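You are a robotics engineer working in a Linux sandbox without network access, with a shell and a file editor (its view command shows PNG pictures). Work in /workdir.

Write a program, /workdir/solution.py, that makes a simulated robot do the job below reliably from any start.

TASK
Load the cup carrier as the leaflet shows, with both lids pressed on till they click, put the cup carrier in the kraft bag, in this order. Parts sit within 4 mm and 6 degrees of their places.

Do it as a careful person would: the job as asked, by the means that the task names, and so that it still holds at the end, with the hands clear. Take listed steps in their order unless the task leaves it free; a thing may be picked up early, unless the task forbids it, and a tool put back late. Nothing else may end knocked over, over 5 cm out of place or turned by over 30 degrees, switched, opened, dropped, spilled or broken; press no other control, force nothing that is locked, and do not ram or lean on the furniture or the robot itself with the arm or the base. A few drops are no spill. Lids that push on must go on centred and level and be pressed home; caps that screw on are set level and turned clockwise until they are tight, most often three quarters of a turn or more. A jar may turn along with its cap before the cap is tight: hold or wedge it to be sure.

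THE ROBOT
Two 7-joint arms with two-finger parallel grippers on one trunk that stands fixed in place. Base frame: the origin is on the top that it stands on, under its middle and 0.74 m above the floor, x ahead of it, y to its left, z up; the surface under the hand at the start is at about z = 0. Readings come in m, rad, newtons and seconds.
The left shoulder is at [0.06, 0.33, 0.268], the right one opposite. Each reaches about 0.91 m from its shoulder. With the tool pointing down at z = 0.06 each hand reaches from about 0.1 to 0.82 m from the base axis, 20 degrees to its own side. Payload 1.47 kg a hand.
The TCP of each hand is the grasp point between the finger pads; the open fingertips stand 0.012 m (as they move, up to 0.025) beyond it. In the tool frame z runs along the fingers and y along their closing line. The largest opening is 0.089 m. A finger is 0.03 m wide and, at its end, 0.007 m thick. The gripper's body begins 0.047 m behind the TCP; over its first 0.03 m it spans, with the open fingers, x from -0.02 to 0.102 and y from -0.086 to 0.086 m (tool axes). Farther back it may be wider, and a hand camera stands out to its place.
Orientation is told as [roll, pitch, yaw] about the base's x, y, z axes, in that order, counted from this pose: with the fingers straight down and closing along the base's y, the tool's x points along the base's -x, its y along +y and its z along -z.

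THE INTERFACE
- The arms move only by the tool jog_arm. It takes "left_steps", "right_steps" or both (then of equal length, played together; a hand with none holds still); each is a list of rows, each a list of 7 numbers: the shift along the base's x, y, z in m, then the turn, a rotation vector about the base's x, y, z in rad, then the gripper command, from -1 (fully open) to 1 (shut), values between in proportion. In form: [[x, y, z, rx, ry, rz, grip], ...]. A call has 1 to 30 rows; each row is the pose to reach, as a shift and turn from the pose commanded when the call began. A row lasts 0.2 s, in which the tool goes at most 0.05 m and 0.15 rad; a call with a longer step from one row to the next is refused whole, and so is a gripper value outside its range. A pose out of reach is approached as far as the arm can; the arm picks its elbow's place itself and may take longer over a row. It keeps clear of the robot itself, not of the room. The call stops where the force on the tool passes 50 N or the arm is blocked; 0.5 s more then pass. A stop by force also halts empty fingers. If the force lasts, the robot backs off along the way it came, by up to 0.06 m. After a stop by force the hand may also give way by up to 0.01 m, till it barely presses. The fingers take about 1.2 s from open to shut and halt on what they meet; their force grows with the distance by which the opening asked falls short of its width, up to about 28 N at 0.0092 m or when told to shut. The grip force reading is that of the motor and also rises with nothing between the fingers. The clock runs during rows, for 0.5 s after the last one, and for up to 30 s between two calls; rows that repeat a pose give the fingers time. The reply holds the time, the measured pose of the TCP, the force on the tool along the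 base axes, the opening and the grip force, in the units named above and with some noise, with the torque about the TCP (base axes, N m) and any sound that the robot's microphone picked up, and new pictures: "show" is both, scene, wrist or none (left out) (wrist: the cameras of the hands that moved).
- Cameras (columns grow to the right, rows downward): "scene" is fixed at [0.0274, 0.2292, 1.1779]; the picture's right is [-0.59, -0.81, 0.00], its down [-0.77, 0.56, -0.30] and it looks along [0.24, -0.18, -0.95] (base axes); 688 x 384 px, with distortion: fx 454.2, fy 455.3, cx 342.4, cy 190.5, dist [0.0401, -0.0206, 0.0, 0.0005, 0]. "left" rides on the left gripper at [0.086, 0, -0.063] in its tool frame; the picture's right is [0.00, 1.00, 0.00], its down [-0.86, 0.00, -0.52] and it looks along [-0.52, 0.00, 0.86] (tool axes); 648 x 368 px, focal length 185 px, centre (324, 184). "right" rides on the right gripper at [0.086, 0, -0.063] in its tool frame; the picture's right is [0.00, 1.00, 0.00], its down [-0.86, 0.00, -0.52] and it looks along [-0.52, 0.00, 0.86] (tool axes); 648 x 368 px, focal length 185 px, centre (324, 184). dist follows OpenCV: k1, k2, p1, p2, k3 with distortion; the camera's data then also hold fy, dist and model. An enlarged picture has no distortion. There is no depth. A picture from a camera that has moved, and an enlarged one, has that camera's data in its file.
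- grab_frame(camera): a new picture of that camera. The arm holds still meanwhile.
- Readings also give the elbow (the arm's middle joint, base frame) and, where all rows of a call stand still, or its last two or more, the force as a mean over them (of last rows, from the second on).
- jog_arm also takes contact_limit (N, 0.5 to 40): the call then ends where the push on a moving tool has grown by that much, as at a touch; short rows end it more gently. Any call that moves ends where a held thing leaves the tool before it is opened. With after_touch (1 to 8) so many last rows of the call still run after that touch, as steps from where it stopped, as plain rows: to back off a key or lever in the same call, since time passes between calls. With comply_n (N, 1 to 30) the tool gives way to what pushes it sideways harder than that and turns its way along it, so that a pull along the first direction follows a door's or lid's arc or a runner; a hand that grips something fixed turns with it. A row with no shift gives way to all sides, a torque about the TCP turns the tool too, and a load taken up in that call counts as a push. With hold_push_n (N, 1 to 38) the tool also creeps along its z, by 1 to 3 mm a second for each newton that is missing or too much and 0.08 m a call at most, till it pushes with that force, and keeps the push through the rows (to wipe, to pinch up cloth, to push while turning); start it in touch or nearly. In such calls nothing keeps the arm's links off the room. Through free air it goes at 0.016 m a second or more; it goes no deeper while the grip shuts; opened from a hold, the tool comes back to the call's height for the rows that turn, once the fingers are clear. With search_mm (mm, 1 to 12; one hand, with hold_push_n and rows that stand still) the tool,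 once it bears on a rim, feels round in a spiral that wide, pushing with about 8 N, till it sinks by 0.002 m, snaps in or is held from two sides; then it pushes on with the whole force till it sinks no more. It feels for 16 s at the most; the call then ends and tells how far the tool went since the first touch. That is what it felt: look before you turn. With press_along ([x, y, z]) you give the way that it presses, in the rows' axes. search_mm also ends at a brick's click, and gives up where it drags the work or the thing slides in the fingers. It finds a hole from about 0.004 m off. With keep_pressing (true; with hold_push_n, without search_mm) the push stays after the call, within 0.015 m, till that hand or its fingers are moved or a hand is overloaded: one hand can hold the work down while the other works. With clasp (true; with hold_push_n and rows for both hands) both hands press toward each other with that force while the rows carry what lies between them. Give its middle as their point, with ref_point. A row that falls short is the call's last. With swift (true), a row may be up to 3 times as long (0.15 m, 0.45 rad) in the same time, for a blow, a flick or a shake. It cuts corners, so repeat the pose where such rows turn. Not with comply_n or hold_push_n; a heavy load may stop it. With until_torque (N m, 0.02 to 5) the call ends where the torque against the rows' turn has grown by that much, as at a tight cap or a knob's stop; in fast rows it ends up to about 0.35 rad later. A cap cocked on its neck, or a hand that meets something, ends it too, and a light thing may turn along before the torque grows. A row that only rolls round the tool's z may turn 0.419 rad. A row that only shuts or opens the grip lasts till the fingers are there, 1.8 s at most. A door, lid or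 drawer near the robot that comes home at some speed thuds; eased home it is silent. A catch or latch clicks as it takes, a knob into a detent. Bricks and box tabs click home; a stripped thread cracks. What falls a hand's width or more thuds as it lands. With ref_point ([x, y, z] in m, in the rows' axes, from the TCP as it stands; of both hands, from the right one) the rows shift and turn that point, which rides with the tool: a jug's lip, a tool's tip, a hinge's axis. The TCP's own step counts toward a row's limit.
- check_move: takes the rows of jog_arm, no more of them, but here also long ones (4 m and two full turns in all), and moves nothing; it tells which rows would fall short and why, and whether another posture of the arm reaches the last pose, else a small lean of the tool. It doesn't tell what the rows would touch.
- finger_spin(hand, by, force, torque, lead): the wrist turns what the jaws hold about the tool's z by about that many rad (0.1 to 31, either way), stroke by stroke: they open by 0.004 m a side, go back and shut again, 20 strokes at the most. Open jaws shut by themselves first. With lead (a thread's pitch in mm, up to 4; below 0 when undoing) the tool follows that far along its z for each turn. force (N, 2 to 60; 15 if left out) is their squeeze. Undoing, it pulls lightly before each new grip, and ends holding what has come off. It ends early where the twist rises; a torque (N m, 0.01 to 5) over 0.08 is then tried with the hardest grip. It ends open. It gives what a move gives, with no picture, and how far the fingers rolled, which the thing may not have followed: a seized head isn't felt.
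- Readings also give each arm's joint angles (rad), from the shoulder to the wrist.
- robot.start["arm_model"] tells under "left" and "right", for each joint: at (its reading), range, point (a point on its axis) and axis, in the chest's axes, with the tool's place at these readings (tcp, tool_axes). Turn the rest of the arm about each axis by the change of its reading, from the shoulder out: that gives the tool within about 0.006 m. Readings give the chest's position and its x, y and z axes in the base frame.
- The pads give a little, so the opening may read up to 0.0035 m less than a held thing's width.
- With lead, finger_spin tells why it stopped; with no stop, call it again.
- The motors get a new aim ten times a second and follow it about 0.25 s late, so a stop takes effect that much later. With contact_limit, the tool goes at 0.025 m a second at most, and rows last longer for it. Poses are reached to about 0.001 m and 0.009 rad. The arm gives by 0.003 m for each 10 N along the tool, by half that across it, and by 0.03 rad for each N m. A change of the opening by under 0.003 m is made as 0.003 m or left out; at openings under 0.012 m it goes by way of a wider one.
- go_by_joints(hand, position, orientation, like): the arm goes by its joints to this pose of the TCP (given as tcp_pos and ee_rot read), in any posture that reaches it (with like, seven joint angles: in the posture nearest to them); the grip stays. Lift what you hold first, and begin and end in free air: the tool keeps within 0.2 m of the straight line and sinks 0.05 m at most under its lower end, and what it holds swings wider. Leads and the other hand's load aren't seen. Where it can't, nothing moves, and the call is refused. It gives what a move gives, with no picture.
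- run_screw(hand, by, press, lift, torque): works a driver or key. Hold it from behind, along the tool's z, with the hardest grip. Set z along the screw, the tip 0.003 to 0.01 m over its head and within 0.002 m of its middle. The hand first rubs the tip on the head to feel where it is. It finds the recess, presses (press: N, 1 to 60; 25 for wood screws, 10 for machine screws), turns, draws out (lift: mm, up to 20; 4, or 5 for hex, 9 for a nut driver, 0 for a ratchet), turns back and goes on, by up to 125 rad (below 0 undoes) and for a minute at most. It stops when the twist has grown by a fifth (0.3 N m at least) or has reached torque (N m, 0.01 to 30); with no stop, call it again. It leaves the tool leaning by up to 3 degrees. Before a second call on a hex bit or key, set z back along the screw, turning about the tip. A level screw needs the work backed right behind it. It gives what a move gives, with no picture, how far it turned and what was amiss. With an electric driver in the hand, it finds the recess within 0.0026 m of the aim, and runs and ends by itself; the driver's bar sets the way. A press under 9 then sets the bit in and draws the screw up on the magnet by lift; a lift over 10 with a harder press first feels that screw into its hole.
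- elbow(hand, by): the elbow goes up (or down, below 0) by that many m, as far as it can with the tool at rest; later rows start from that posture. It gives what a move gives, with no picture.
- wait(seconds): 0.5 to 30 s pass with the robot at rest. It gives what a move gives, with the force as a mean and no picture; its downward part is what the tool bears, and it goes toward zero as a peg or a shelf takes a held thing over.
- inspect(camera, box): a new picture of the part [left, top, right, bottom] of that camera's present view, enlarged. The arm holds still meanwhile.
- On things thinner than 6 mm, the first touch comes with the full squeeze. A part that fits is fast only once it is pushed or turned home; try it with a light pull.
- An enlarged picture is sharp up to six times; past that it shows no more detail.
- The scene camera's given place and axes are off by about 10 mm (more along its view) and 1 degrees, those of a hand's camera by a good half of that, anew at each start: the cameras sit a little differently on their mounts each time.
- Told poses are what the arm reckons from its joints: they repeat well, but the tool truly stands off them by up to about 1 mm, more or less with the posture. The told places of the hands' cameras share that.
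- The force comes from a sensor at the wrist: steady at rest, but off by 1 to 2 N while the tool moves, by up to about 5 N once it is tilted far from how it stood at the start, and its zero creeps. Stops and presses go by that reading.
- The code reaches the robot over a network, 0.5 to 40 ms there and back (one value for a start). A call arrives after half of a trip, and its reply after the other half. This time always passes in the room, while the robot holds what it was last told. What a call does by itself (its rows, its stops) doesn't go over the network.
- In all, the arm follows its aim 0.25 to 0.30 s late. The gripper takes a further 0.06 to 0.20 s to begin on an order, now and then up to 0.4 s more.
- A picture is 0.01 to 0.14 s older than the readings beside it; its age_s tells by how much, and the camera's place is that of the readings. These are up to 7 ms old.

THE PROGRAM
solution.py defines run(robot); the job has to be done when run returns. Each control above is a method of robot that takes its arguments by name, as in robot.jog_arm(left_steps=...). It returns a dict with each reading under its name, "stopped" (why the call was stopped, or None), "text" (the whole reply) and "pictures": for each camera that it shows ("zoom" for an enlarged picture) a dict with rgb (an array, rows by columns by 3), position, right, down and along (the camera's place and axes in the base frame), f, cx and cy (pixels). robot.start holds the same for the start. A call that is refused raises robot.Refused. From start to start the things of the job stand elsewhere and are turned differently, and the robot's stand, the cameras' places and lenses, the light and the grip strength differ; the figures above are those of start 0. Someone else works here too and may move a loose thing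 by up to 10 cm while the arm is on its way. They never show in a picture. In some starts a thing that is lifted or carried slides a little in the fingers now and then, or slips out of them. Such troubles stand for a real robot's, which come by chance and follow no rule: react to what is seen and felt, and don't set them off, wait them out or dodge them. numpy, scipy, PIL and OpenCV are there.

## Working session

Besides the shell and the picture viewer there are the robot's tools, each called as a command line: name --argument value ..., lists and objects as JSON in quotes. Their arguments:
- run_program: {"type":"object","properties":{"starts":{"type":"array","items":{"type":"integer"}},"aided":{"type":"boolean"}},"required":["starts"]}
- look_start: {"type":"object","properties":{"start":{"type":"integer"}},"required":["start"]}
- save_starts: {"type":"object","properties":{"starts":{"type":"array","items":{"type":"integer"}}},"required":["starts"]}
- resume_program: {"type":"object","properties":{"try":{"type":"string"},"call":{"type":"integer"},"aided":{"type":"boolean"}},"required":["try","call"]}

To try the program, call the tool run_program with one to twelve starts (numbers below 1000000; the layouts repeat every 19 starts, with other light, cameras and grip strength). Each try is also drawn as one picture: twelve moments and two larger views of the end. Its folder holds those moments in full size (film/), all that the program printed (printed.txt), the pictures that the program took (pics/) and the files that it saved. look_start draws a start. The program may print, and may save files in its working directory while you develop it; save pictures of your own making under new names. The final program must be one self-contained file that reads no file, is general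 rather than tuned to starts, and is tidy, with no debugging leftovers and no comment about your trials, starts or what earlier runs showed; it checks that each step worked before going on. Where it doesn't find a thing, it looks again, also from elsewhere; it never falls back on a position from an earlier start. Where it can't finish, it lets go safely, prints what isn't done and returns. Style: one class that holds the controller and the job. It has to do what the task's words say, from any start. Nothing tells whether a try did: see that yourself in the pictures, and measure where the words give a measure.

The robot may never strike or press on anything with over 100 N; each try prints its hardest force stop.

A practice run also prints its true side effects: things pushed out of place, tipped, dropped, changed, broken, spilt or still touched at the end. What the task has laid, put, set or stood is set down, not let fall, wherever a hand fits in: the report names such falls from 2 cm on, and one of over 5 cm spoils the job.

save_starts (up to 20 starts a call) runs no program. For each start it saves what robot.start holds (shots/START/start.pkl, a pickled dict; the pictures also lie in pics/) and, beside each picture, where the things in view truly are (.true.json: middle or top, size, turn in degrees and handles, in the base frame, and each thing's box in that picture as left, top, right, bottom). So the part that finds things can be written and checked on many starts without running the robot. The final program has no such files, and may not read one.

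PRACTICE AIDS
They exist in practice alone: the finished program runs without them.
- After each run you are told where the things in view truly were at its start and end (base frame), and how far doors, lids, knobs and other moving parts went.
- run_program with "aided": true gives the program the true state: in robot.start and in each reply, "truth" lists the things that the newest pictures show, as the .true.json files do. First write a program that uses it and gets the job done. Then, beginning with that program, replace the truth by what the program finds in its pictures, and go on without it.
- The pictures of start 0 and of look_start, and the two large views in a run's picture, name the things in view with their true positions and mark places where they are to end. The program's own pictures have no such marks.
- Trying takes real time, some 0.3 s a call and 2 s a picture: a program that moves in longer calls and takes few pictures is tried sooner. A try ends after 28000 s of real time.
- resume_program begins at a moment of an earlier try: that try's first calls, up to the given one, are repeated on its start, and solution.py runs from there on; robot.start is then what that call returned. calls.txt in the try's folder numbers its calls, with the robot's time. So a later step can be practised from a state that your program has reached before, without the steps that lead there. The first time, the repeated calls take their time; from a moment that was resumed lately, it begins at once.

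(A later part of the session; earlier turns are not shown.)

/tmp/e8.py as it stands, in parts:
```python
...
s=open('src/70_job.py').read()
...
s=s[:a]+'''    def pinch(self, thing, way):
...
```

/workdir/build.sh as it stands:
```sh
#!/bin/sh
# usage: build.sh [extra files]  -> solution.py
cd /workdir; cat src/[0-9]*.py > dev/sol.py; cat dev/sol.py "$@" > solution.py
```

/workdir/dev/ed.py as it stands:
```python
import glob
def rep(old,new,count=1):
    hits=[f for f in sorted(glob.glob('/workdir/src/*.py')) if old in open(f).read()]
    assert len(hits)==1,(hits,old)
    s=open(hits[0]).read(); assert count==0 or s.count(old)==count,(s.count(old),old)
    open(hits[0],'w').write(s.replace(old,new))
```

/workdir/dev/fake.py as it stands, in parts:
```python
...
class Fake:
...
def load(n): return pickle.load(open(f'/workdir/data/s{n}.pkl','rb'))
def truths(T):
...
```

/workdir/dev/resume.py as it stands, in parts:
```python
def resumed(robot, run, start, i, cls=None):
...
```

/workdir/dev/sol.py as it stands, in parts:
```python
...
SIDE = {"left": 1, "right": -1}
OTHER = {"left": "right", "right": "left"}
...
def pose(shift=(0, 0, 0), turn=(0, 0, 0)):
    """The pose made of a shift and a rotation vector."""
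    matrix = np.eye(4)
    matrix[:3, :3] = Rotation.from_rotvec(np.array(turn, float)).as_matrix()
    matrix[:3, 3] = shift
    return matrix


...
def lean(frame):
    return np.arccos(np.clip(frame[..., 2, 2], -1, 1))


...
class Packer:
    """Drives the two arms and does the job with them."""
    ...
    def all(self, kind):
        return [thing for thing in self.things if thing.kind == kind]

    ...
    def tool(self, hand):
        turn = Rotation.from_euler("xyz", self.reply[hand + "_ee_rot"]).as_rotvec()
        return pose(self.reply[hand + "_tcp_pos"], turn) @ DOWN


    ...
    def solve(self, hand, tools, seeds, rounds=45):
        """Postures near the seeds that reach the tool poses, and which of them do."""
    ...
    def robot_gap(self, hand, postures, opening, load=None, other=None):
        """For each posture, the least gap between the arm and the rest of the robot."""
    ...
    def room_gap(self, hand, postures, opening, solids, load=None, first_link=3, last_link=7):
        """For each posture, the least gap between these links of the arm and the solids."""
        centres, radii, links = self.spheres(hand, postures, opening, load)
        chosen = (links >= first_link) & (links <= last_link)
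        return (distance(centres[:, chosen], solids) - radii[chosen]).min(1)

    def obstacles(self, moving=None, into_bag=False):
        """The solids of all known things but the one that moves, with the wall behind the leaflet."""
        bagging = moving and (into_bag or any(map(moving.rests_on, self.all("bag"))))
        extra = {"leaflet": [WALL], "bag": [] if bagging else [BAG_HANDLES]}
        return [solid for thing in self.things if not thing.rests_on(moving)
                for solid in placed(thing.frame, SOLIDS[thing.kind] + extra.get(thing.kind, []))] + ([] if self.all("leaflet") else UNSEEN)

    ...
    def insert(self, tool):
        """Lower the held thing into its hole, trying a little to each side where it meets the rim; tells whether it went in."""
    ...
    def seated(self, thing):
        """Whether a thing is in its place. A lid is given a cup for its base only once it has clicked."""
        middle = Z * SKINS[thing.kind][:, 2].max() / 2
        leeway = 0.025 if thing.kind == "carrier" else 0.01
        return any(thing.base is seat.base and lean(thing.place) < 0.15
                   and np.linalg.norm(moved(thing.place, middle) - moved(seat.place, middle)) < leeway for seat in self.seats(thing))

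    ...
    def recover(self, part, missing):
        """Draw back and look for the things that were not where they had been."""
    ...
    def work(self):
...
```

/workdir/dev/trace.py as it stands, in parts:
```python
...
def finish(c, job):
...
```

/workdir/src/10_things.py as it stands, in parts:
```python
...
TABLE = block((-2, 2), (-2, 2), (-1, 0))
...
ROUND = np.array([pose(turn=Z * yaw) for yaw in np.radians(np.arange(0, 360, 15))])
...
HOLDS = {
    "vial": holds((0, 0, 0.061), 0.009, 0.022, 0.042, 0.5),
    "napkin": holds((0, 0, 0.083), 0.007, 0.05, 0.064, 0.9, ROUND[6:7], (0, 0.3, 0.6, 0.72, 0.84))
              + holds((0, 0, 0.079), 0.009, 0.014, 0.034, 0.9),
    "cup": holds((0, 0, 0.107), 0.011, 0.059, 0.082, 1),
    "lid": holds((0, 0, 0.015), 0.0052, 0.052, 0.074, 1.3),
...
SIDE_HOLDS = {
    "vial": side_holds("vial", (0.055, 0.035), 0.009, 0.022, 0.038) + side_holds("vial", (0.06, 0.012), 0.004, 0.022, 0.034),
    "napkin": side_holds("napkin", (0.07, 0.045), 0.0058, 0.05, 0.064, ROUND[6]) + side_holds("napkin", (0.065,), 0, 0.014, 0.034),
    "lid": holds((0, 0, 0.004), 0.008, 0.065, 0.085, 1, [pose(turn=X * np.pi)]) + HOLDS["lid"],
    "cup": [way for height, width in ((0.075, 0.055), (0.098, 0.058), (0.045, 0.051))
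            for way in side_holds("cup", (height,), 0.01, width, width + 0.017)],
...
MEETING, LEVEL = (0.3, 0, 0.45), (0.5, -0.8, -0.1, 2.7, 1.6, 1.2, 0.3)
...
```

```bash
cd /workdir && cat src/60_find.py; for f in dev/trace.py dev/drop.py dev/resume.py dev/tr.sh /tmp/t7.py; do echo "## $f"; cat $f; done
```

```text
    def find(self, kind, views, low, high, rests=ROUND[:1], leeway=STANDING):
        """What the views show of a kind between two corners, clear of the known things: (score, frame), the surest first."""
        solids, found = [solid for other in self.things for solid in placed(other.frame, SOLIDS[other.kind])] + self.feet(), []
        cores = np.array([at[:3, 3] for at, _, _ in SOLIDS[kind]])
        for likeness, frame in sorted(self.candidates(kind, views, low, high, rests), key=lambda entry: -entry[0])[:40]:
            thing = Thing(kind, frame)
            score = self.fit(thing, views, 0.02 if kind in ("leaflet", "bag") else 0.006, leeway)
            if kind == "bag" and thing.frame[0, 0] < 0:
                thing.frame = thing.frame @ ROUND[12]
            # A thing that is propped up may have one end in a hole.
            sunk = np.mean(distance(moved(thing.frame, SKINS[kind]), solids) < -0.004) > 0.3 * (leeway is PROPPED)
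            room = min(distance(moved(thing.frame, cores), solids).min(), moved(thing.frame, EDGES[kind]["point"])[:, 2].min())
            if score > SURE and room > -0.004 and not sunk and self.shown(thing, views) > 0.15:
                found.append((score * likeness ** 0.5, score, thing.frame))
        return [(score, frame) for _, score, frame in sorted(found, key=lambda entry: -entry[0])]

    def redness(self, cup, views):
        """How much redder than green the dot on a cup looks."""
        values = []
        for view in views:
            pixels, depth = self.project(view, moved(cup.frame, np.array([(0, 0, 0.115), (0.015, 0, 0.115)])))
            if depth[0] > 0.05 and (np.abs(pixels - view.size / 2) < view.size / 2 - 2).all():
                dot, white = view.rgb[tuple(np.rint(pixels).astype(int).T[::-1])] + 10.0
                values.append(RED @ (dot / white))
        return np.median(values)

    # ------------------------------------------------------------------------------ looking

    def look(self):
        hand = self.working
        self.call("wait", seconds=0.5)
        covers = [self.spheres(side, self.joints(side), OPEN) for side in SIDE]
        body = np.vstack([MAST] + [np.c_[centres[0], radii][links < 7] for centres, radii, links in covers])
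        jaws = placed(self.tool(hand), fingers(self.reply[hand + "_grip_width"]))
        return View(hand, self.robot.grab_frame(camera=hand)["pictures"][hand], self.tool(hand), jaws, body)

    def close_up(self, view, points, border=10):
        """An enlarged picture of these points from where a view was just taken."""
        pixels, _ = self.project(view, points)
        low, high = np.clip([pixels.min(0) - border, pixels.max(0) + border], 0, view.size)
        half = np.maximum((high - low) / 2, view.size / 10)
        middle = np.clip((low + high) / 2, half, view.size - half)
        box = np.r_[middle - half, middle + half].astype(int).tolist()
        return View(view.hand, self.robot.inspect(camera=view.hand, box=box)["pictures"]["zoom"], view.tool, view.jaws, view.body)

    def sweep(self, hand, spot, detail=None):
        """Views from all round a spot on the table, and if some points are given close-ups of them too."""
        self.use(hand)
        postures, views = [], []
        for k in range(5):
            stance = pose(Z * 0.34, Y * 0.25 * (k % 3 - 1)) @ DOWN
            if self.held:
                stance = pose((0, 0.2 if self.held.kind == "carrier" else 0.05, headroom(self.held.kind, np.eye(4)))) @ self.way.tool
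            posture = self.plain_posture(hand, pose((*spot, 0), Z * (0.4 * np.pi * k + 3 * spot[1])) @ stance)
            if posture is not None and self.transit_gap(hand, posture[None])[0] > 0:
                postures.append(posture)
        for posture in sorted(postures, key=lambda posture: posture[6], reverse=bool(self.joints(hand)[6] > 0)):
            if self.travel(hand, posture):
                views.append(self.look())
                if detail is not None:
                    views.append(self.close_up(views[-1], detail))
        return views

    def survey(self):
        """Calibrate both cameras and find all things, looking from more spots until none is missing or in doubt."""
        views, near = [], np.array([-0.15, -0.75])
        for hand, spots in SPOTS.items():
            own = self.sweep(hand, spots[0]) + self.sweep(hand, spots[1])
            if self.calibrate(hand, own) < 40:
                raise Unfinished(f"the {hand} camera shows too little to be calibrated")
            views += own
        self.things = [Thing("leaflet", frame) for _, frame in self.find("leaflet", views, near, (0.8, 0.9))[:1]]
        for more, sure in (([("left", 2), ("left", 3)], 0.42), ([("left", 4), ("right", 3), ("right", 2), ("right", 4)], SURE)):
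            views += [view for hand, number in more for view in self.sweep(hand, SPOTS[hand][number])]
            self.things = []
            for kind, count in COUNTS.items():
                found = self.find(kind, views, near, (0.8 if kind == "leaflet" else 0.62, 0.85))
                for score, frame in found:
                    apart = all(np.linalg.norm(frame[:2, 3] - other.frame[:2, 3]) > 0.02 for other in self.all(kind))
                    if apart and len(self.all(kind)) < count and score > sure:
                        self.things.append(Thing(kind, frame))
            missing = [kind for kind, count in COUNTS.items() if len(self.all(kind)) < count]
            if not missing:
                break
        else:
            raise Unfinished("these are not to be seen: " + ", ".join(missing))
        stand = self.all("stand")[0]
        stocks = [[Thing(kind, turn @ pose(place), stand) for kind, place in STOCK] for turn in ROUND[::12]]
        self.things += max(stocks, key=lambda stock: sum(self.fit(thing, views, 0.004, SEATED) for thing in stock))
        for _ in range(2):
            for hand in SIDE:
                self.refine_mount(hand, views)
            for thing in self.things:
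                self.locate(thing, views, 0.004)
        for cup, colour in zip(sorted(self.all("cup"), key=lambda cup: self.redness(cup, views)), ("green", "red")):
            cup.colour = colour
        self.ground = Delaunay(np.vstack([moved(thing.frame, SKINS[thing.kind])[:, :2] for thing in self.things if thing.kind != "leaflet"]))

    def confirm(self, thing, views, reach, leeway=STANDING):
        """Fit a thing to views if they agree with it; tells False where they should show it and do not."""
        before, shown = thing.place, self.shown(thing, views)
        if self.locate(thing, views, reach, leeway) > SURE - 0.08 * (thing.kind == "bag"):
            return True
        thing.place = before
        return shown < 0.25 or thing in self.vouched

    def watch(self, thing):
        """Measure a thing from where the hand stands, and see that those around it are still in place."""
        view, missing = self.look(), []
        for other in self.things:
            if not (other.base or other.kind == "leaflet" or other is self.held or np.linalg.norm(other.frame[:2, 3] - thing.frame[:2, 3]) > 0.3):
                before = other.place
                if not self.confirm(other, [view], 0.006):
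                    missing.append(other)
                if not thing.rests_on(other) or other.kind == "bag" and other is not thing:
                    other.place = before
        if missing:
            raise Missing(*missing)
        if thing.kind == "bag":
            return view
        before, points = thing.frame, moved(thing.frame, SKINS[thing.kind])
        close = self.close_up(view, points[points[:, 2] < 0.06] if thing.kind == "carrier" else points)
        if not self.confirm(thing, [close], 0.004, NEARBY):
            raise Missing(thing)
        if not thing.socketed:
            # Its height is known, so a seeming change of height is the camera's error along the line of sight.
            camera = self.camera(view)
            sight = points.mean(0) - camera[:3, 3]
            error = sight * (thing.frame[2, 3] - before[2, 3]) / min(sight[2], -0.03)
            thing.frame = pose(-error) @ thing.frame
            if abs(before[2, 3]) < 0.001:
                self.mounts[view.hand][:3] -= 0.4 * np.clip(error @ camera[:3, :3], -0.002, 0.002)
        return view

    def check_load(self, thing, views):
        """See that the parts that go along with a thing are still in their places."""
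        missing = [part for part in self.things if part.base is thing and not self.confirm(part, views, 0.004)]
        if missing:
            raise Missing(*missing)

    def search(self, thing, views, spot, radius):
        """The score and frame of the likeliest way in which a thing rests near a spot."""
        everything, self.things = self.things, [other for other in self.things if not other.rests_on(thing)]
        flat, propped = FALLEN.get(thing.kind, ([], []))
        found = self.find(thing.kind, views, spot - radius, spot + radius, [np.eye(4)] + flat)
        if propped and radius < 0.2:
            found += [(score - 0.05, frame) for score, frame in self.find(thing.kind, views, spot - radius, spot + radius, propped, PROPPED)]
        self.things = everything
        return max(found, key=lambda entry: entry[0], default=(0, None))

    def find_again(self, thing):
        """Look for a thing from all round its last place, and from farther spots if need be; tells whether it is seen."""
        last, spot, views = thing.frame, moved(thing.frame, SKINS[thing.kind]).mean(0)[:2], []
        hands = [self.working] if self.held else sorted(SIDE, key=lambda side: np.linalg.norm(spot - self.arms[side].shoulder[:2]))
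        home = self.arms[hands[0]].shoulder[:2] + (0.25, 0)
        lookouts = [(hands[0], spot + share * (home - spot), spot, radius) for share, radius in ((0, 0.15), (0.5, 0.19))]
        lookouts += sorted(((hand, np.array(far), np.array(far), 0.25) for hand in hands for far in SPOTS[hand]),
                           key=lambda lookout: np.linalg.norm(lookout[1] - spot))[:0 if thing.base and thing.base.kind != "stand" else None]
        self.vouched.append(thing)
        for number, (hand, stance, middle, radius) in enumerate(lookouts):
            views = views[-6:] + self.sweep(hand, stance, moved(pose((*middle, 0)), 0.8 * radius * ROUND[:, :3, 0]))
            if len(views) < 6:
                continue
            stays = self.locate(thing, views, 0.006)
            score, frame = self.search(thing, views, middle, radius) if stays < 0.55 else (0, None)
            if score > max(stays + 0.08, 0.56 - 0.01 * number if thing.kind in FALLEN else SURE + 0.1):
                backward = thing.kind == "stand" and frame[:3, 0] @ last[:3, 0] < 0
                thing.base, thing.place = None, frame @ ROUND[12 * backward]
            elif stays < SURE + 0.07:
                thing.frame = last
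                continue
            self.check_load(thing, views)
            return True
        return False
## dev/trace.py


# ---- development trace
import pickle, time, traceback, sys
np.set_printoptions(precision=1, suppress=True, linewidth=200)
NAMES = {'cup carrier': 'carrier', 'black tea cup': 'cup', 'green tea cup': 'cup', 'syrup vial': 'vial', 'paper-wrapped straw': 'straw',
         'napkin bundle': 'napkin', 'sip lid': 'lid', 'kraft bag': 'bag', 'leaflet': 'leaflet', 'straw stand': 'stand'}
MID = dict(carrier=0.0885, cup=0.0575, vial=0.035, straw=0.075, napkin=0.045, lid=0.01, bag=0.075, leaflet=0.133, stand=0.02)


class Spy:
    def __init__(s, robot, log):
        s.r, s.log, s.truth, s.start, s.Refused, s.n, s.time = robot, log, [], robot.start, robot.Refused, 0, 0

    def __getattr__(s, name):
        def f(**kw):
            s.n += 1
            try: r = getattr(s.r, name)(**kw)
            except s.Refused as e:
                s.log('  REFUSED', name, str(e)[:200]); raise
            s.time = r.get('time', s.time)
            if r.get('truth') is not None and r.get('pictures'): s.truth = r['truth']
            heard = [l for l in r['text'].split('\n') if l.startswith('heard')]
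            if r['stopped'] or heard or 'hold_push_n' in kw:
                h = 'left' if 'left_steps' in kw or kw.get('hand') == 'left' else 'right'
                s.log('  ', name, str(r['stopped'])[:110], heard, np.array(r.get(h + '_tcp_pos', 0)) * 1e3, r.get(h + '_contact_force'), r.get(h + '_grip_width'))
            return r
        return f


class Traced(Packer):
    def __init__(s, robot):
        s.file = open('trace.txt', 'w'); s.fits = []; s.snaps = []; s.depth = 0; s.quiet = False
        super().__init__(Spy(robot, s.log))

    def log(s, *a):
        print('%4d %5.0f' % (s.robot.n, s.robot.time), *a, file=s.file, flush=True)

    def err(s, thing):
        c = moved(thing.frame, Z * MID[thing.kind])
        T = [t for t in s.robot.truth if NAMES.get(t['name']) == thing.kind]
        if not T: return ''
        t = min(T, key=lambda t: np.linalg.norm(c - t['centre']))
        return 'err %s tilt %.1f/%s' % ((c - t['centre']) * 1e3, np.degrees(np.arccos(min(thing.frame[2, 2], 1))), t.get('tilt'))

    def fit(s, thing, views, reach, leeway=STANDING, axes=np.eye(3)):
        before = thing.frame
        state = [(t.kind, t.frame, t is thing) for t in s.things]
        q = super().fit(thing, views, reach, leeway, axes)
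        if len(views) == 1 and not s.quiet:
            zoom = views[0].focal > 190
            n = sum(len(e) for _, e in s.sightings(thing, views))
            if zoom or n > 0.3 * len(EDGES[thing.kind]):
                d = (moved(thing.frame, Z * MID[thing.kind]) - moved(before, Z * MID[thing.kind])) @ axes * 1e3
                if zoom or q < 0.36:
                    s.log('   fit#%d' % len(s.fits), 'HELD' if leeway is GRIPPED else 'zoom' if zoom else 'wide', thing.kind, 'q %.2f n %d' % (q, n), 'd', d, np.degrees(turn_between(before, thing.frame) @ axes), s.err(thing))
                s.fits.append(dict(kind=thing.kind, before=before, after=thing.frame, view=views[0], reach=reach, leeway=leeway, axes=axes, q=q, state=state,
                                   mounts={h: m.copy() for h, m in s.mounts.items()}, truth=s.robot.truth, call=s.robot.n))
        return q

    def survey(s):
        super().survey()
        s.log('survey', [(t.kind, t.colour, (t.frame[:3, 3] * 1e3).round().tolist()) for t in s.things])

    def take(s, plan):
        thing = plan.thing
        s.log('TAKE', thing.kind, plan.hand, 'lean %.0f' % np.degrees(lean(plan.pick.tool @ DOWN)), 'margins %.2f %.2f' % (plan.pick.margin, getattr(plan, 'place', plan.pick).margin), thing.frame[:3, 3] * 1e3, '->', hasattr(plan, 'seat') and plan.seat.base and plan.seat.base.kind)
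        r = super().take(plan)
        if not r: s.log('  NOT TAKEN', s.reply[plan.hand + '_grip_width']); print('not taken', thing.kind, s.robot.n)
        return r

    def put(s, plan):
        thing = plan.thing
        s.log('PUT', thing.kind, plan.seat.base and plan.seat.base.kind, 'width %.4f' % s.way.gripped)
        r = super().put(plan)
        s.log('  done' if r else '  NOT IN', thing.place[:3, 3] * 1e3, 'lean %.1f' % np.degrees(lean(thing.place)))
        if not r: print('not in', thing.kind, s.robot.n)
        elif not s.seated(thing): print('shifted' if not plan.seat.base else 'NOT SEATED', thing.kind, s.robot.n)
        return r

    def measure_grasp(s, view):
        s.check_grip()
        thing = s.held; before = thing.frame; s.quiet = True; n = len(s.fits)
        state = [(t.kind, t.frame, t is thing) for t in s.things]
        super().measure_grasp(view)
        s.quiet = False
        axes = view.tool[:3, :3]; after = thing.frame
        q = Packer.fit(s, thing, [s.zoomed], 0.002, GRIPPED, axes); thing.frame = after
        d = (moved(after, s.way.point) - moved(before, s.way.point)) @ axes * 1e3
        s.log('   fit#%d' % n, 'HELD', thing.kind, 'q %.2f' % q, 'd', d, np.degrees(turn_between(before, after) @ axes), s.err(thing))
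        s.fits.append(dict(kind=thing.kind, before=before, after=after, view=s.zoomed, reach=0.003, leeway=GRIPPED, axes=axes, q=q, state=state, gripped=s.way.gripped,
                           mounts={h: m.copy() for h, m in s.mounts.items()}, truth=s.robot.truth, call=s.robot.n))

    def fit_from(s, thing, starts, views, *a):
        if len(starts) < 2 or s.quiet: return super().fit_from(thing, starts, views, *a)
        before = thing.frame; s.quiet = True; q = super().fit_from(thing, starts, views, *a); s.quiet = False
        if len(views) == 1:
            s.log('   fit#%d' % len(s.fits), 'multi', thing.kind, 'q %.2f' % q, s.err(thing))
            s.fits.append(dict(kind=thing.kind, before=before, after=thing.frame, view=views[0], reach=a[0], leeway=a[1], axes=np.eye(3), q=q, state=[(t.kind, t.frame, t is thing) for t in s.things],
                               mounts={h: m.copy() for h, m in s.mounts.items()}, truth=s.robot.truth, call=s.robot.n))
        return q

    def straighten(s, straw):
        s.snap('straighten'); n = s.robot.n; r = super().straighten(straw); s.log('STRAIGHTEN', r, s.robot.n - n, 'calls'); return r

    def grip(s, hand, opening):
        r = super().grip(hand, opening)
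        if np.linalg.norm(s.reply[hand + '_contact_force']) > 5: s.log('  grip force', s.reply[hand + '_contact_force'])
        return r

    def close_up(s, *a, **k):
        s.zoomed = super().close_up(*a, **k); return s.zoomed

    def snap(s, tag, **extra):
        index = {id(t): i for i, t in enumerate(s.things)}
        way = s.held and {k: v for k, v in vars(s.way).items() if k != 'origin'}
        s.snaps.append(dict(tag=tag, call=s.robot.n, things=[(t.kind, t.place, index.get(id(t.base)), t.colour) for t in s.things], held=index.get(id(s.held)), way=way,
                            reply={k: v for k, v in s.reply.items() if k != 'pictures'}, mounts={h: m.copy() for h, m in s.mounts.items()},
                            opening=dict(s.opening), working=s.working, truth=s.robot.truth, start={k: v for k, v in s.robot.start.items() if k != 'pictures'},
                            ground=s.ground and s.ground.points, failures=list(s.failures), hover=s.hover, **extra))
        s.log('  snap#%d' % (len(s.snaps) - 1), tag)

    def travel(s, hand, goal):
        r = super().travel(hand, goal)
        if not r: s.snap('travel failed', hand=hand, goal=goal)
        return r

    def advance(s, part):
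        s.snap('advance ' + part.kind, part=s.things.index(part))
        try: super().advance(part)
        except Missing as m:
            s.log('  MISSING', [t.kind for t in m.args]); raise

    def glide(s, hand, target, *a, **k):
        r = super().glide(hand, target, *a, **k)
        if not r and not s.reply['stopped'] and np.linalg.norm(s.tool(hand)[:3, 3] - target[:3, 3]) > 0.0045:
            s.log('  SHORT', (s.tool(hand)[:3, 3] - target[:3, 3]) * 1e3, s.reply['text'][:300].replace('\n', ' | ')); s.snap('short', hand=hand, target=target)
        return r

    def search(s, thing, views, spot, radius):
        s.snap('search ' + thing.kind, thing=s.things.index(thing), views=[{k: v for k, v in vars(v).items() if k != 'features'} for v in views], spot=spot, radius=radius)
        t = time.process_time(); r = super().search(thing, views, spot, radius)
        s.log('  search %.2f' % r[0], r[1] is not None and (r[1][:3, 3] * 1e3, '%.0f' % np.degrees(lean(r[1]))), '%.0fs' % (time.process_time() - t)); return r

    def hand_over(s):
        h = s.working; s.log('HAND OVER'); super().hand_over(); s.log('  passed', h != s.working, s.way.gripped); print('hand over', h != s.working, s.robot.n)

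    def push(s, thing):
        s.log("PUSH", thing.kind); print("push", thing.kind, s.robot.n); super().push(thing)

    def find_again(s, thing):
        before = thing.frame
        s.log('FIND AGAIN', thing.kind); print('find again', thing.kind, s.robot.n)
        r = super().find_again(thing)
        s.log('  found', r, (thing.frame[:3, 3] - before[:3, 3]) * 1e3, s.err(thing), [(t['centre'], t.get('tilt')) for t in s.robot.truth if NAMES.get(t['name']) == thing.kind]); return r


def finish(c, job):
    try: job()
    except Exception:
        traceback.print_exc(file=c.file); traceback.print_exc(limit=-2, file=sys.stdout)
    finally:
        for f in c.fits:
            if not isinstance(f['view'], dict): f['view'] = vars(f['view'])
        pickle.dump(c.fits, open('fits.pkl', 'wb')); pickle.dump(c.snaps, open('snaps.pkl', 'wb')); c.file.close()


def run(robot):
    c = Traced(robot); finish(c, c.work)
## dev/drop.py


KINDS = ('vial', 'napkin', 'cup', 'lid', 'straw')


class Dropper(Traced):
    def __init__(s, robot):
        super().__init__(robot)
        s.dropped, s.plan_now = set(), None
        s.rng = np.random.default_rng(int(robot.start['pictures']['left']['rgb'].sum()) + SEED if 'pictures' in robot.start else SEED)

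    def take(s, plan):
        s.plan_now = plan
        try: return super().take(plan)
        finally: s.plan_now = None

    def rise(s):
        t, hand, rng = s.held, s.working, s.rng
        if not (t and s.plan_now and t.kind in KINDS and t not in s.dropped): return super().rise()
        s.dropped.add(t)
        h = rng.uniform(0.06, 0.26); a = rng.uniform(0, 2 * np.pi); v = np.array([np.cos(a), np.sin(a), 0])
        if h > 0.19:
            super().rise()
            s.carry(hand, s.joints(hand) + rng.uniform(0.1, 0.5) * (s.plan_now.place.above - s.joints(hand)) * np.array([1, 1, 1, 1, 0.3, 0.3, 0.1]))
        else: s.glide(hand, pose(Z * h) @ s.tool(hand), 0.02)
        s.check_grip()
        s.log('FORCED DROP', t.kind, t.frame[:3, 3] * 1e3); print('drop', t.kind, round(t.frame[2, 3], 2), s.robot.n)
        s.opening[hand] = min(s.way.width + 0.015, OPEN)
        s.jog(hand, [np.r_[k * 0.008 * v, k * 0.04 * np.cross(v, Z)] for k in (1, 2, 3, 4)])
        s.grip(hand, min(s.way.width + 0.015, OPEN)); s.grip(hand, max(s.way.width - 0.011, 0))


SEED = 0


def run(robot):
    c = Dropper(robot); finish(c, c.work)
## dev/resume.py


def resumed(robot, run, start, i, cls=None):
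    S = pickle.load(open(f'/workdir/runs/{run:03d}_start{start}/snaps.pkl', 'rb'))[i]
    class R:
        start, Refused = S['start'], robot.Refused
        def __getattr__(s, n): return getattr(robot, n)
    c = (cls or Traced)(R())
    c.things = [Thing(k, p, None, col) for k, p, b, col in S['things']]
    for t, (k, p, b, col) in zip(c.things, S['things']): t.base = None if b is None else c.things[b]
    c.reply, c.mounts, c.opening, c.working, c.hover = S['reply'], S['mounts'], S['opening'], S['working'], S['hover']
    c.ground = Delaunay(S['ground']); c.robot.n = S['call']; c.survey = lambda: None
    return c
## dev/tr.sh
#!/bin/sh
# tr.sh RUN START FROM TO
awk -v a=$3 -v b=$4 '$1>=a && $1<=b' /workdir/runs/$(printf %03d $1)_start$2/trace.txt | sed 's/the force on the tool changed by as much as was asked[^[]*/TOUCH /; s/; the commanded pose is now the measured one//; s/jog_arm stopped in/stop/' | cut -c1-190
## /tmp/t7.py
import sys,time; sys.path.insert(0,'dev')
from fake import *; from sol import *
for n in range(19):
    c=Packer(Fake(n)); c.things=truths(load(n)['truth']); o=[]
    giv=SIDE_HOLDS['lid'][0]; way=HOLDS['lid'][0]
    for giver in SIDE:
        taker=OTHER[giver]; quarter=ROUND[6*SIDE[giver]]; fr=pose(MEETING,X*SIDE[giver]*np.pi/2)@quarter
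        for h,t in ((giver,fr@giv.tool),(taker,fr@quarter@pose(Z*0.12)@way.tool)):
            q,g=c.solve(h,t,[LEVEL]); o.append('%s %.3f'%(g[0],c.room_gap(h,q,0.07,c.obstacles()+[TABLE])[0]))
            if n==0: print(q)
    print(n,o)
```

```bash
cd /workdir && cat > /tmp/x1.py <<'EOF'


def run(robot):
    S = pickle.load(open('/workdir/runs/038_start46/snaps.pkl', 'rb'))[19]
    c = resumed(robot, 38, 46, 19)
    def job():
        t = c.things[S['thing']]
        c.recover(t, [t])
        c.work()
    finish(c, job)
EOF
./build.sh dev/trace.py dev/resume.py /tmp/x1.py; python3 /tmp/t7.py | tail -22; ls runs/038_start46; sed -n 570,574p runs/038_start46/calls.txt
```

```text
[[ 0.356 -0.922 -0.473  2.7    1.225  1.421 -0.249]]
[[ 0.523 -0.763 -0.069  2.664  1.692  1.11   1.199]]
[[ 0.357 -0.92  -0.472  2.7    1.227  1.421 -0.25 ]]
0 ['True 0.223', 'True 0.101', 'True 0.136', 'True 0.223']
1 ['True 0.190', 'True 0.108', 'True 0.195', 'True 0.162']
2 ['True 0.136', 'True 0.105', 'True 0.063', 'True 0.202']
3 ['True 0.136', 'True 0.105', 'True 0.063', 'True 0.199']
4 ['True 0.102', 'True 0.146', 'True 0.165', 'True -0.004']
5 ['True 0.201', 'True 0.101', 'True 0.136', 'True 0.214']
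6 ['True 0.197', 'True 0.101', 'True 0.112', 'True 0.231']
7 ['True 0.176', 'True 0.098', 'True 0.079', 'True 0.213']
8 ['True 0.193', 'True 0.101', 'True 0.162', 'True 0.218']
9 ['True 0.218', 'True 0.101', 'True 0.136', 'True 0.200']
10 ['True 0.228', 'True 0.101', 'True 0.136', 'True 0.215']
11 ['True 0.164', 'True 0.098', 'True 0.079', 'True 0.231']
12 ['True 0.182', 'True 0.108', 'True 0.195', 'True 0.164']
13 ['True 0.163', 'True 0.098', 'True 0.079', 'True 0.218']
14 ['True 0.228', 'True 0.101', 'True 0.136', 'True 0.214']
15 ['True 0.162', 'True 0.098', 'True 0.079', 'True 0.237']
16 ['True 0.136', 'True 0.105', 'True 0.063', 'True 0.212']
17 ['True 0.179', 'True 0.108', 'True 0.195', 'True 0.211']
18 ['True 0.181', 'True 0.108', 'True 0.180', 'True 0.227']
calls.txt
film
film.png
fits.pkl
pics
printed.txt
snaps.pkl
solution.py
trace.txt
570 783.9 s jog_arm
571 788.5 s go_by_joints
572 789.5 s wait
573 789.5 s grab_frame
574 789.5 s inspect
```

resume_program --try "038_start46" --call 572 --aided true

```text
start 46: the program ran to its end; ended at 1681 s after 727 calls; force stops 0; side effects: none; picture: runs/039_start46/film.png
truly, at the start (base frame, m): cup carrier middle [0.325, -0.205, 0.089], turned -54.0 degrees; black tea cup middle [0.21, 0.291, 0.058], turned 32.0 degrees; syrup vial middle [0.416, 0.217, 0.035], turned 80.0 degrees; green tea cup middle [0.306, -0.016, 0.058], turned 8.0 degrees; syrup vial middle [0.415, 0.124, 0.035], turned 33.0 degrees; paper-wrapped straw middle [0.272, 0.17, 0.08], turned -102.0 degrees; paper-wrapped straw middle [0.223, 0.181, 0.08], turned -102.0 degrees; napkin bundle middle [0.15, 0.197, 0.05], turned 168.0 degrees; sip lid middle [0.164, -0.001, 0.01], turned 160.0 degrees; sip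 lid middle [0.29, 0.079, 0.01], turned -62.0 degrees; kraft bag middle [0.259, -0.46, 0.075]
truly, at the end (base frame, m): cup carrier middle [0.329, -0.219, 0.089], turned -54.0 degrees; black tea cup middle [0.286, -0.186, 0.069], turned -106.0 degrees; syrup vial middle [0.331, -0.157, 0.047], turned 47.0 degrees; green tea cup middle [0.377, 0.077, 0.026], turned -49.0 degrees; syrup vial middle [0.387, -0.236, 0.047], turned 43.0 degrees; paper-wrapped straw middle [0.271, 0.17, 0.08], turned -102.0 degrees; paper-wrapped straw middle [0.223, 0.181, 0.08], turned -102.0 degrees; napkin bundle middle [0.358, -0.197, 0.057], turned -54.0 degrees; sip lid middle [0.28, -0.021, 0.01], turned -1.0 degrees; sip lid middle [0.286, -0.186, 0.132], turned -19.0 degrees; kraft bag middle [0.262, -0.468, 0.075]
find again lid 572
find again cup 608
not in lid 661
not in lid 683
find again cup 684
find again cup 756
not in lid 809
not in lid 831
find again cup 832
not in lid 885
not in lid 907
find again cup 908
not in lid 961
not in lid 983
find again cup 984
not in lid 1037
not in lid 1059
find again cup 1060
not in lid 1113
not in lid 1135
find again cup 1136
not in lid 1189
shifted lid 1205
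not in lid 1243
find again cup 1244
shifted lid 1296
Stopped, since a lid does not go into its place. Not in place: lid, straw, straw, carrier.
```

```bash
cd /workdir && dev/tr.sh 39 46 570 760
```

```text
 572     0 FIND AGAIN lid
 592   808   snap#0 search lid
 592   808   search 0.68 (array([239.8,  81.9,   0. ]), '0') 8s
 592   808   found True [-8.9 20.7  0. ] err [-0.2 -0.1  0. ] tilt 0.0/0 [([0.164, -0.001, 0.01], 0), ([0.24, 0.082, 0.01], 0)]
 592   808   snap#1 advance lid
 592   808 TAKE lid left lean 0 margins 1.00 0.75 [239.8  81.9   0. ] -> cup
 597   824    fit#3 zoom lid q 0.74 n 121 d [ 0.2  0.7 -1.1] [ 0. -0.  0.] err [ 0.1  0.1 -1.1] tilt 0.0/0
 601   828    fit#6 zoom lid q 0.70 n 125 d [-0.  -0.1 -0. ] [-0.  0. -0.] err [ 0. -0. -0.] tilt 0.0/0
 604   834 PUT lid cup width 0.0529
 608   838    fit#8 zoom cup q 0.30 n 144 d [ 1.3 -1.3 -0. ] [-2.  -0.5 -0. ] err [ 62.1 -85.6   1.3] tilt 2.0/0
 608   838   MISSING ['cup']
 608   838 FIND AGAIN cup
 620   850   snap#2 search cup
 620   850   search 0.37 (array([274.1, -98.3,  21.8]), '38') 4s
 640   871   snap#3 search cup
 640   871   search 0.00 False 8s
 640   871   found False [ 0. -0.  0.] err [ 60.8 -84.4   1.4] tilt 0.4/0 [([0.28, -0.172, 0.069], 0), ([0.377, 0.077, 0.026], 86)]
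 640   871   snap#4 advance lid
 640   871 PUT lid cup width 0.0529
 644   885    fit#10 zoom cup q 0.27 n 145 d [ 1.1 -1.4  0.1] [-1.3 -0.8 -0. ] err [ 62.2 -85.6   1.4] tilt 1.6/0
 645   885    fit#11 HELD lid q 0.58 d [ 0.1  0.1 -0.3] [ 0.   0.6 -0. ] err [ 0.6 -0.3  0.3] tilt 1.0/1
 649   887    fit#12 zoom cup q 0.34 n 101 d [ 1.3 -2.9 -0.5] [-2.   0.1 -0. ] err [ 62.2 -87.3   0.9] tilt 1.9/0
 650   887    fit#13 HELD lid q 0.61 d [ 0.2  0.1 -0.3] [ 0.   0.6 -0. ] err [ 0.1 -0.2  1.3] tilt 0.6/1
 657   897    jog_arm None [] [ 342.7 -256.1  118.9] [-0.4, 0.0, 0.4] 0.0529
 658   898    jog_arm None [] [ 342.8 -257.6   92.1] [-3.2, 3.6, 12.8] 0.0529
 659   900    jog_arm None [] [ 343.6 -259.1   90.5] [-6.1, 11.2, 32.5] 0.0529
 661   902   NOT IN [ 342.4 -256.8  123.3] lean 1.9
 661   902   MISSING []
 662   904   SHORT [-1.   2.  -5.5] time: 904.2 | left_tcp_pos: [0.342, -0.2561, 0.2472] | left_ee_rot: [0.014, 0.007, 1.934] | left_contact_force: [-0.4, 0.0, 0.1] | left_ft_torque: [0.01, 
 662   904   snap#5 short
 662   904   snap#6 advance lid
 662   904 PUT lid cup width 0.0529
 666   907    fit#15 zoom cup q 0.29 n 151 d [1.7 0.8 0.1] [ 0.4 -1.1 -0. ] err [ 63.3 -86.2   1. ] tilt 2.0/0
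 667   907    fit#16 HELD lid q 0.50 d [ 0.  -0.   0.2] [ 0.  -0.3  0. ] err [-0.2 -0.6  0.4] tilt 1.8/1
 671   910    fit#18 zoom cup q 0.30 n 97 d [ 1.8  0.6 -0.2] [ 0.3 -1.7 -0. ] err [ 63.3 -86.2   0.6] tilt 2.5/0
 672   910    fit#19 HELD lid q 0.57 d [-0.1 -0.1  0. ] [ 0.  -0.1  0. ] err [ 0.  -0.2  0.7] tilt 1.6/1
 679   919    jog_arm None [] [ 342.3 -258.   118.3] [-0.3, -0.1, 0.1] 0.0529
 680   921    jog_arm None [] [ 342.9 -259.1   92.6] [-3.1, 6.4, 15.1] 0.0529
 681   922    jog_arm None [] [ 343.4 -260.7   90.8] [-6.0, 13.0, 33.4] 0.0529
 683   924   NOT IN [ 342.3 -258.9  122.7] lean 2.0
 683   924   MISSING ['cup']
 684   926   SHORT [-1.5  2.  -6.1] time: 926.5 | left_tcp_pos: [0.3419, -0.2576, 0.2466] | left_ee_rot: [0.022, 0.01, 2.456] | left_contact_force: [-0.4, -0.3, 0.7] | left_ft_torque: [0.04,
 684   926   snap#7 short
 684   926 FIND AGAIN cup
 696   936   snap#8 search cup
 696   936   search 0.00 False 5s
 716   957   snap#9 search cup
 716   957   search 0.00 False 8s
 716   957   found False [ 0. -0.  0.] err [ 60.5 -84.8   0.9] tilt 1.9/0 [([0.282, -0.176, 0.069], 0), ([0.377, 0.077, 0.026], 86)]
 716   957   snap#10 advance lid
 716   957 PUT lid cup width 0.0529
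 720   970    fit#21 zoom cup q 0.88 n 140 d [0.1 1.5 0.4] [-0.4 -0.3 -0. ] err [ 0.3 -0.2  1.1] tilt 0.4/0
 721   970    fit#22 HELD lid q 0.58 d [ 0.1 -0.1 -0.1] [0.  0.2 0. ] err [-0.1 -0.4  1. ] tilt 0.3/1
 725   973    fit#23 zoom cup q 0.87 n 29 d [-0.4  0.  -0.2] [0.1 0.3 0. ] err [-0.4  0.3  0.9] tilt 0.3/0
 726   973    fit#24 HELD lid q 0.53 d [-0.2  0.   0.2] [ 0.  -0.2 -0. ] err [0.3 0.1 0.4] tilt 0.3/1
 733   982    jog_arm None ['heard: snap'] [ 283.4 -178.8  154.6] [-1.7, 2.9, 20.6] 0.0529
 740   987    fit#27 zoom lid q 0.68 n 123 d [ 0.3 -0.9  0.7] [ 0.  -0.4  0. ] err [ 0.  -0.9  1.1] tilt 0.3/0
 740   987   done [ -0.4   0.8 110.7] lean 0.4
 740   987   snap#11 advance lid
 740   987 TAKE lid left lean 0 margins 0.90 0.75 [163.3  -1.5   0. ] -> cup
 745   993    fit#31 zoom lid q 0.73 n 121 d [ 0.4  0.3 -0.6] [ 0.  0. -0.] err [-0.7 -0.3 -0.6] tilt 0.0/0
 749   997    fit#33 zoom lid q 0.68 n 125 d [0.6 0.3 0.8] [ 0. -0.  0.] err [-0.5 -0.4  0.8] tilt 0.0/0
 752  1004 PUT lid cup width 0.0529
 756  1007    fit#35 zoom cup q 0.29 n 142 d [ 0.3 -0.4 -0.1] [-0.7  0.2 -0. ] err [ 62.2 -87.    0.7] tilt 2.6/0
 756  1007   MISSING ['cup']
 756  1007 FIND AGAIN cup
```

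View /workdir/runs/039_start46/film.png

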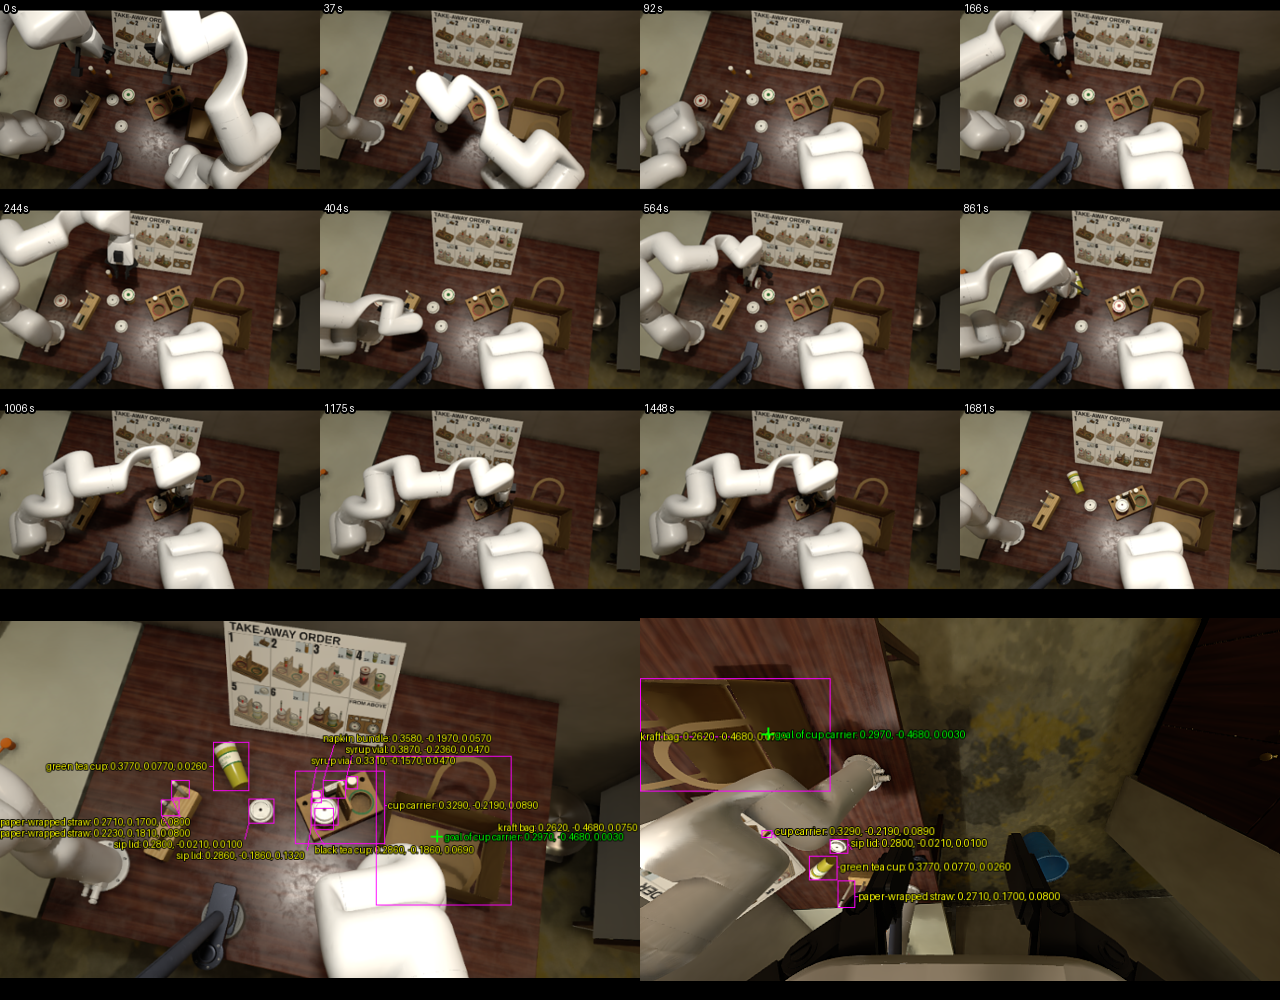

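```bash
cd /workdir && cat > /tmp/t8.py <<'EOF'
import sys,time; sys.path.insert(0,'dev')
from fake import *; from sol import *
cs=[]
for n in range(19):
    c=Packer(Fake(n)); c.things=truths(load(n)['truth']); cs.append(c)
giv=SIDE_HOLDS['lid'][0]; way=HOLDS['lid'][0]
for M in [(0.3,0,0.45),(0.27,0,0.45),(0.24,0,0.45),(0.27,-0.03,0.45),(0.24,-0.03,0.45),(0.27,0,0.5),(0.24,0,0.5),(0.21,0,0.5),(0.27,0,0.4),(0.27,-0.05,0.5)]:
  for off in (0.12,0.09):
    R=[]
    for c in cs:
        o=[]
        for giver in SIDE:
            taker=OTHER[giver]; quarter=ROUND[6*SIDE[giver]]; fr=pose(M,X*SIDE[giver]*np.pi/2)@quarter
            qg,g1=c.solve(giver,fr@giv.tool,[LEVEL]); qt,g2=c.solve(taker,fr@quarter@pose(Z*off)@way.tool,[LEVEL]); qe,g3=c.solve(taker,fr@quarter@way.tool,qt)
            qb,g4=c.solve(giver,fr@giv.tool@pose(-Z*0.1),qg)
            S=c.obstacles()+[TABLE]
            o+=[c.room_gap(giver,qg,0.07,S)[0],c.room_gap(giver,qb,0.07,S)[0],c.room_gap(taker,qt,0.07,S)[0],c.robot_gap(giver,qg,0.07,None,c.arms[giver].other)[0],c.robot_gap(taker,qt,0.07,None,qg[0])[0],c.robot_gap(taker,qe,0.07,None,c.arms[taker].other)[0],float(g1[0]&g2[0]&g3[0]&g4[0])]
        R.append(o)
    print(M,off,np.min(R,0).round(3), qt.round(2))
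EOF
python3 /tmp/t8.py
```

```text
(0.3, 0, 0.45) 0.12 [ 0.102  0.029  0.098  0.112  0.107  0.104  1.     0.063  0.063 -0.004  0.112  0.107  0.104  1.   ] [[ 0.36 -0.92 -0.47  2.7   1.23  1.42 -0.25]]
(0.3, 0, 0.45) 0.09 [0.102 0.029 0.098 0.112 0.1   0.104 1.    0.063 0.063 0.018 0.112 0.1   0.104 1.   ] [[ 0.38 -0.91 -0.38  2.72  1.32  1.36 -0.27]]
(0.27, 0, 0.45) 0.12 [0.122 0.049 0.094 0.093 0.087 0.085 1.    0.063 0.063 0.017 0.093 0.087 0.085 1.   ] [[ 0.33 -1.07 -0.46  2.78  1.2   1.4  -0.17]]
(0.27, 0, 0.45) 0.09 [0.122 0.049 0.095 0.093 0.08  0.085 1.    0.063 0.063 0.039 0.093 0.079 0.085 1.   ] [[ 0.36 -1.06 -0.35  2.8   1.3   1.34 -0.19]]
(0.24, 0, 0.45) 0.12 [0.136 0.07  0.086 0.076 0.068 0.066 1.    0.063 0.063 0.037 0.076 0.068 0.066 1.   ] [[ 0.3  -1.23 -0.44  2.85  1.17  1.39 -0.07]]
(0.24, 0, 0.45) 0.09 [0.136 0.07  0.087 0.076 0.059 0.066 1.    0.063 0.063 0.059 0.076 0.059 0.066 1.   ] [[ 0.34 -1.22 -0.33  2.87  1.28  1.32 -0.09]]
(0.27, -0.03, 0.45) 0.12 [0.112 0.071 0.093 0.107 0.099 0.078 1.    0.063 0.063 0.039 0.083 0.079 0.095 1.   ] [[ 0.36 -1.06 -0.35  2.8   1.3   1.34 -0.19]]
(0.27, -0.03, 0.45) 0.09 [0.112 0.071 0.094 0.107 0.087 0.078 1.    0.063 0.063 0.061 0.083 0.076 0.095 1.   ] [[ 0.39 -1.03 -0.25  2.8   1.41  1.27 -0.21]]
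(0.24, -0.03, 0.45) 0.12 [0.112 0.092 0.085 0.092 0.082 0.057 1.    0.063 0.063 0.059 0.064 0.059 0.078 1.   ] [[ 0.34 -1.22 -0.33  2.87  1.28  1.32 -0.09]]
(0.24, -0.03, 0.45) 0.09 [0.112 0.092 0.086 0.092 0.068 0.057 1.    0.063 0.063 0.081 0.064 0.055 0.078 1.   ] [[ 0.38 -1.19 -0.22  2.88  1.41  1.25 -0.12]]
(0.27, 0, 0.5) 0.12 [0.122 0.049 0.132 0.121 0.117 0.114 1.    0.113 0.113 0.017 0.121 0.117 0.114 1.   ] [[ 0.37 -1.07 -0.41  2.66  1.22  1.39 -0.06]]
(0.27, 0, 0.5) 0.09 [0.122 0.049 0.134 0.121 0.11  0.114 1.    0.113 0.113 0.039 0.121 0.11  0.114 1.   ] [[ 0.39 -1.06 -0.32  2.68  1.31  1.33 -0.07]]
(0.24, 0, 0.5) 0.12 [0.143 0.07  0.126 0.106 0.1   0.098 1.    0.113 0.113 0.037 0.106 0.1   0.098 1.   ] [[ 0.35 -1.21 -0.39  2.73  1.2   1.38  0.03]]
(0.24, 0, 0.5) 0.09 [0.143 0.07  0.127 0.106 0.093 0.098 1.    0.113 0.113 0.059 0.106 0.093 0.098 1.   ] [[ 0.37 -1.2  -0.29  2.74  1.3   1.31  0.01]]
(0.21, 0, 0.5) 0.12 [0.163 0.09  0.121 0.092 0.086 0.083 1.    0.113 0.113 0.058 0.092 0.086 0.083 1.   ] [[ 0.33 -1.36 -0.37  2.79  1.18  1.37  0.13]]
(0.21, 0, 0.5) 0.09 [0.163 0.09  0.123 0.092 0.078 0.083 1.    0.113 0.113 0.08  0.092 0.078 0.083 1.   ] [[ 0.36 -1.35 -0.26  2.8   1.28  1.3   0.1 ]]
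(0.27, 0, 0.4) 0.12 [0.108 0.049 0.048 0.069 0.061 0.058 1.    0.013 0.013 0.017 0.069 0.061 0.058 1.   ] [[ 0.3  -1.04 -0.51  2.88  1.17  1.42 -0.3 ]]
(0.27, 0, 0.4) 0.09 [0.108 0.049 0.048 0.069 0.051 0.058 1.    0.013 0.013 0.039 0.069 0.051 0.058 1.   ] [[ 0.33 -1.03 -0.4   2.9   1.29  1.35 -0.32]]
(0.27, -0.05, 0.5) 0.12 [0.137 0.086 0.13  0.143 0.135 0.107 1.    0.113 0.113 0.053 0.109 0.108 0.131 1.   ] [[ 0.4  -1.04 -0.26  2.68  1.37  1.28 -0.09]]
(0.27, -0.05, 0.5) 0.09 [0.137 0.086 0.131 0.143 0.11  0.107 1.    0.113 0.113 0.075 0.109 0.108 0.131 1.   ] [[ 0.43 -1.01 -0.17  2.68  1.47  1.22 -0.11]]
```

```bash
cd /workdir && python3 - <<'EOF'
import sys; sys.path.insert(0,'dev')
from ed import rep
rep("MEETING, LEVEL = (0.3, 0, 0.45), (0.5, -0.8, -0.1, 2.7, 1.6, 1.2, 0.3)","MEETING, LEVEL = (0.25, -0.02, 0.5), (0.5, -1.1, -0.1, 2.7, 1.6, 1.2, 0.3)")
EOF
cat > /tmp/x2.py <<'EOF'


KINDS = ('lid',)


class LidTest(Dropper):
    def undone(s):
        return [t for t in s.all('lid') if not s.seated(t)]

    def straighten(s, straw):
        return True

    def find_again(s, thing):
        r = super().find_again(thing)
        s.redo = getattr(s, 'redo', 0) + 1
        if thing.kind == 'lid' and lean(thing.frame) < 0.1 and s.redo < 4: s.dropped.discard(thing)
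        return r


def run(robot):
    c = LidTest(robot); finish(c, c.work)
EOF
./build.sh dev/trace.py dev/drop.py /tmp/x2.py
```

```text
(no output)
```

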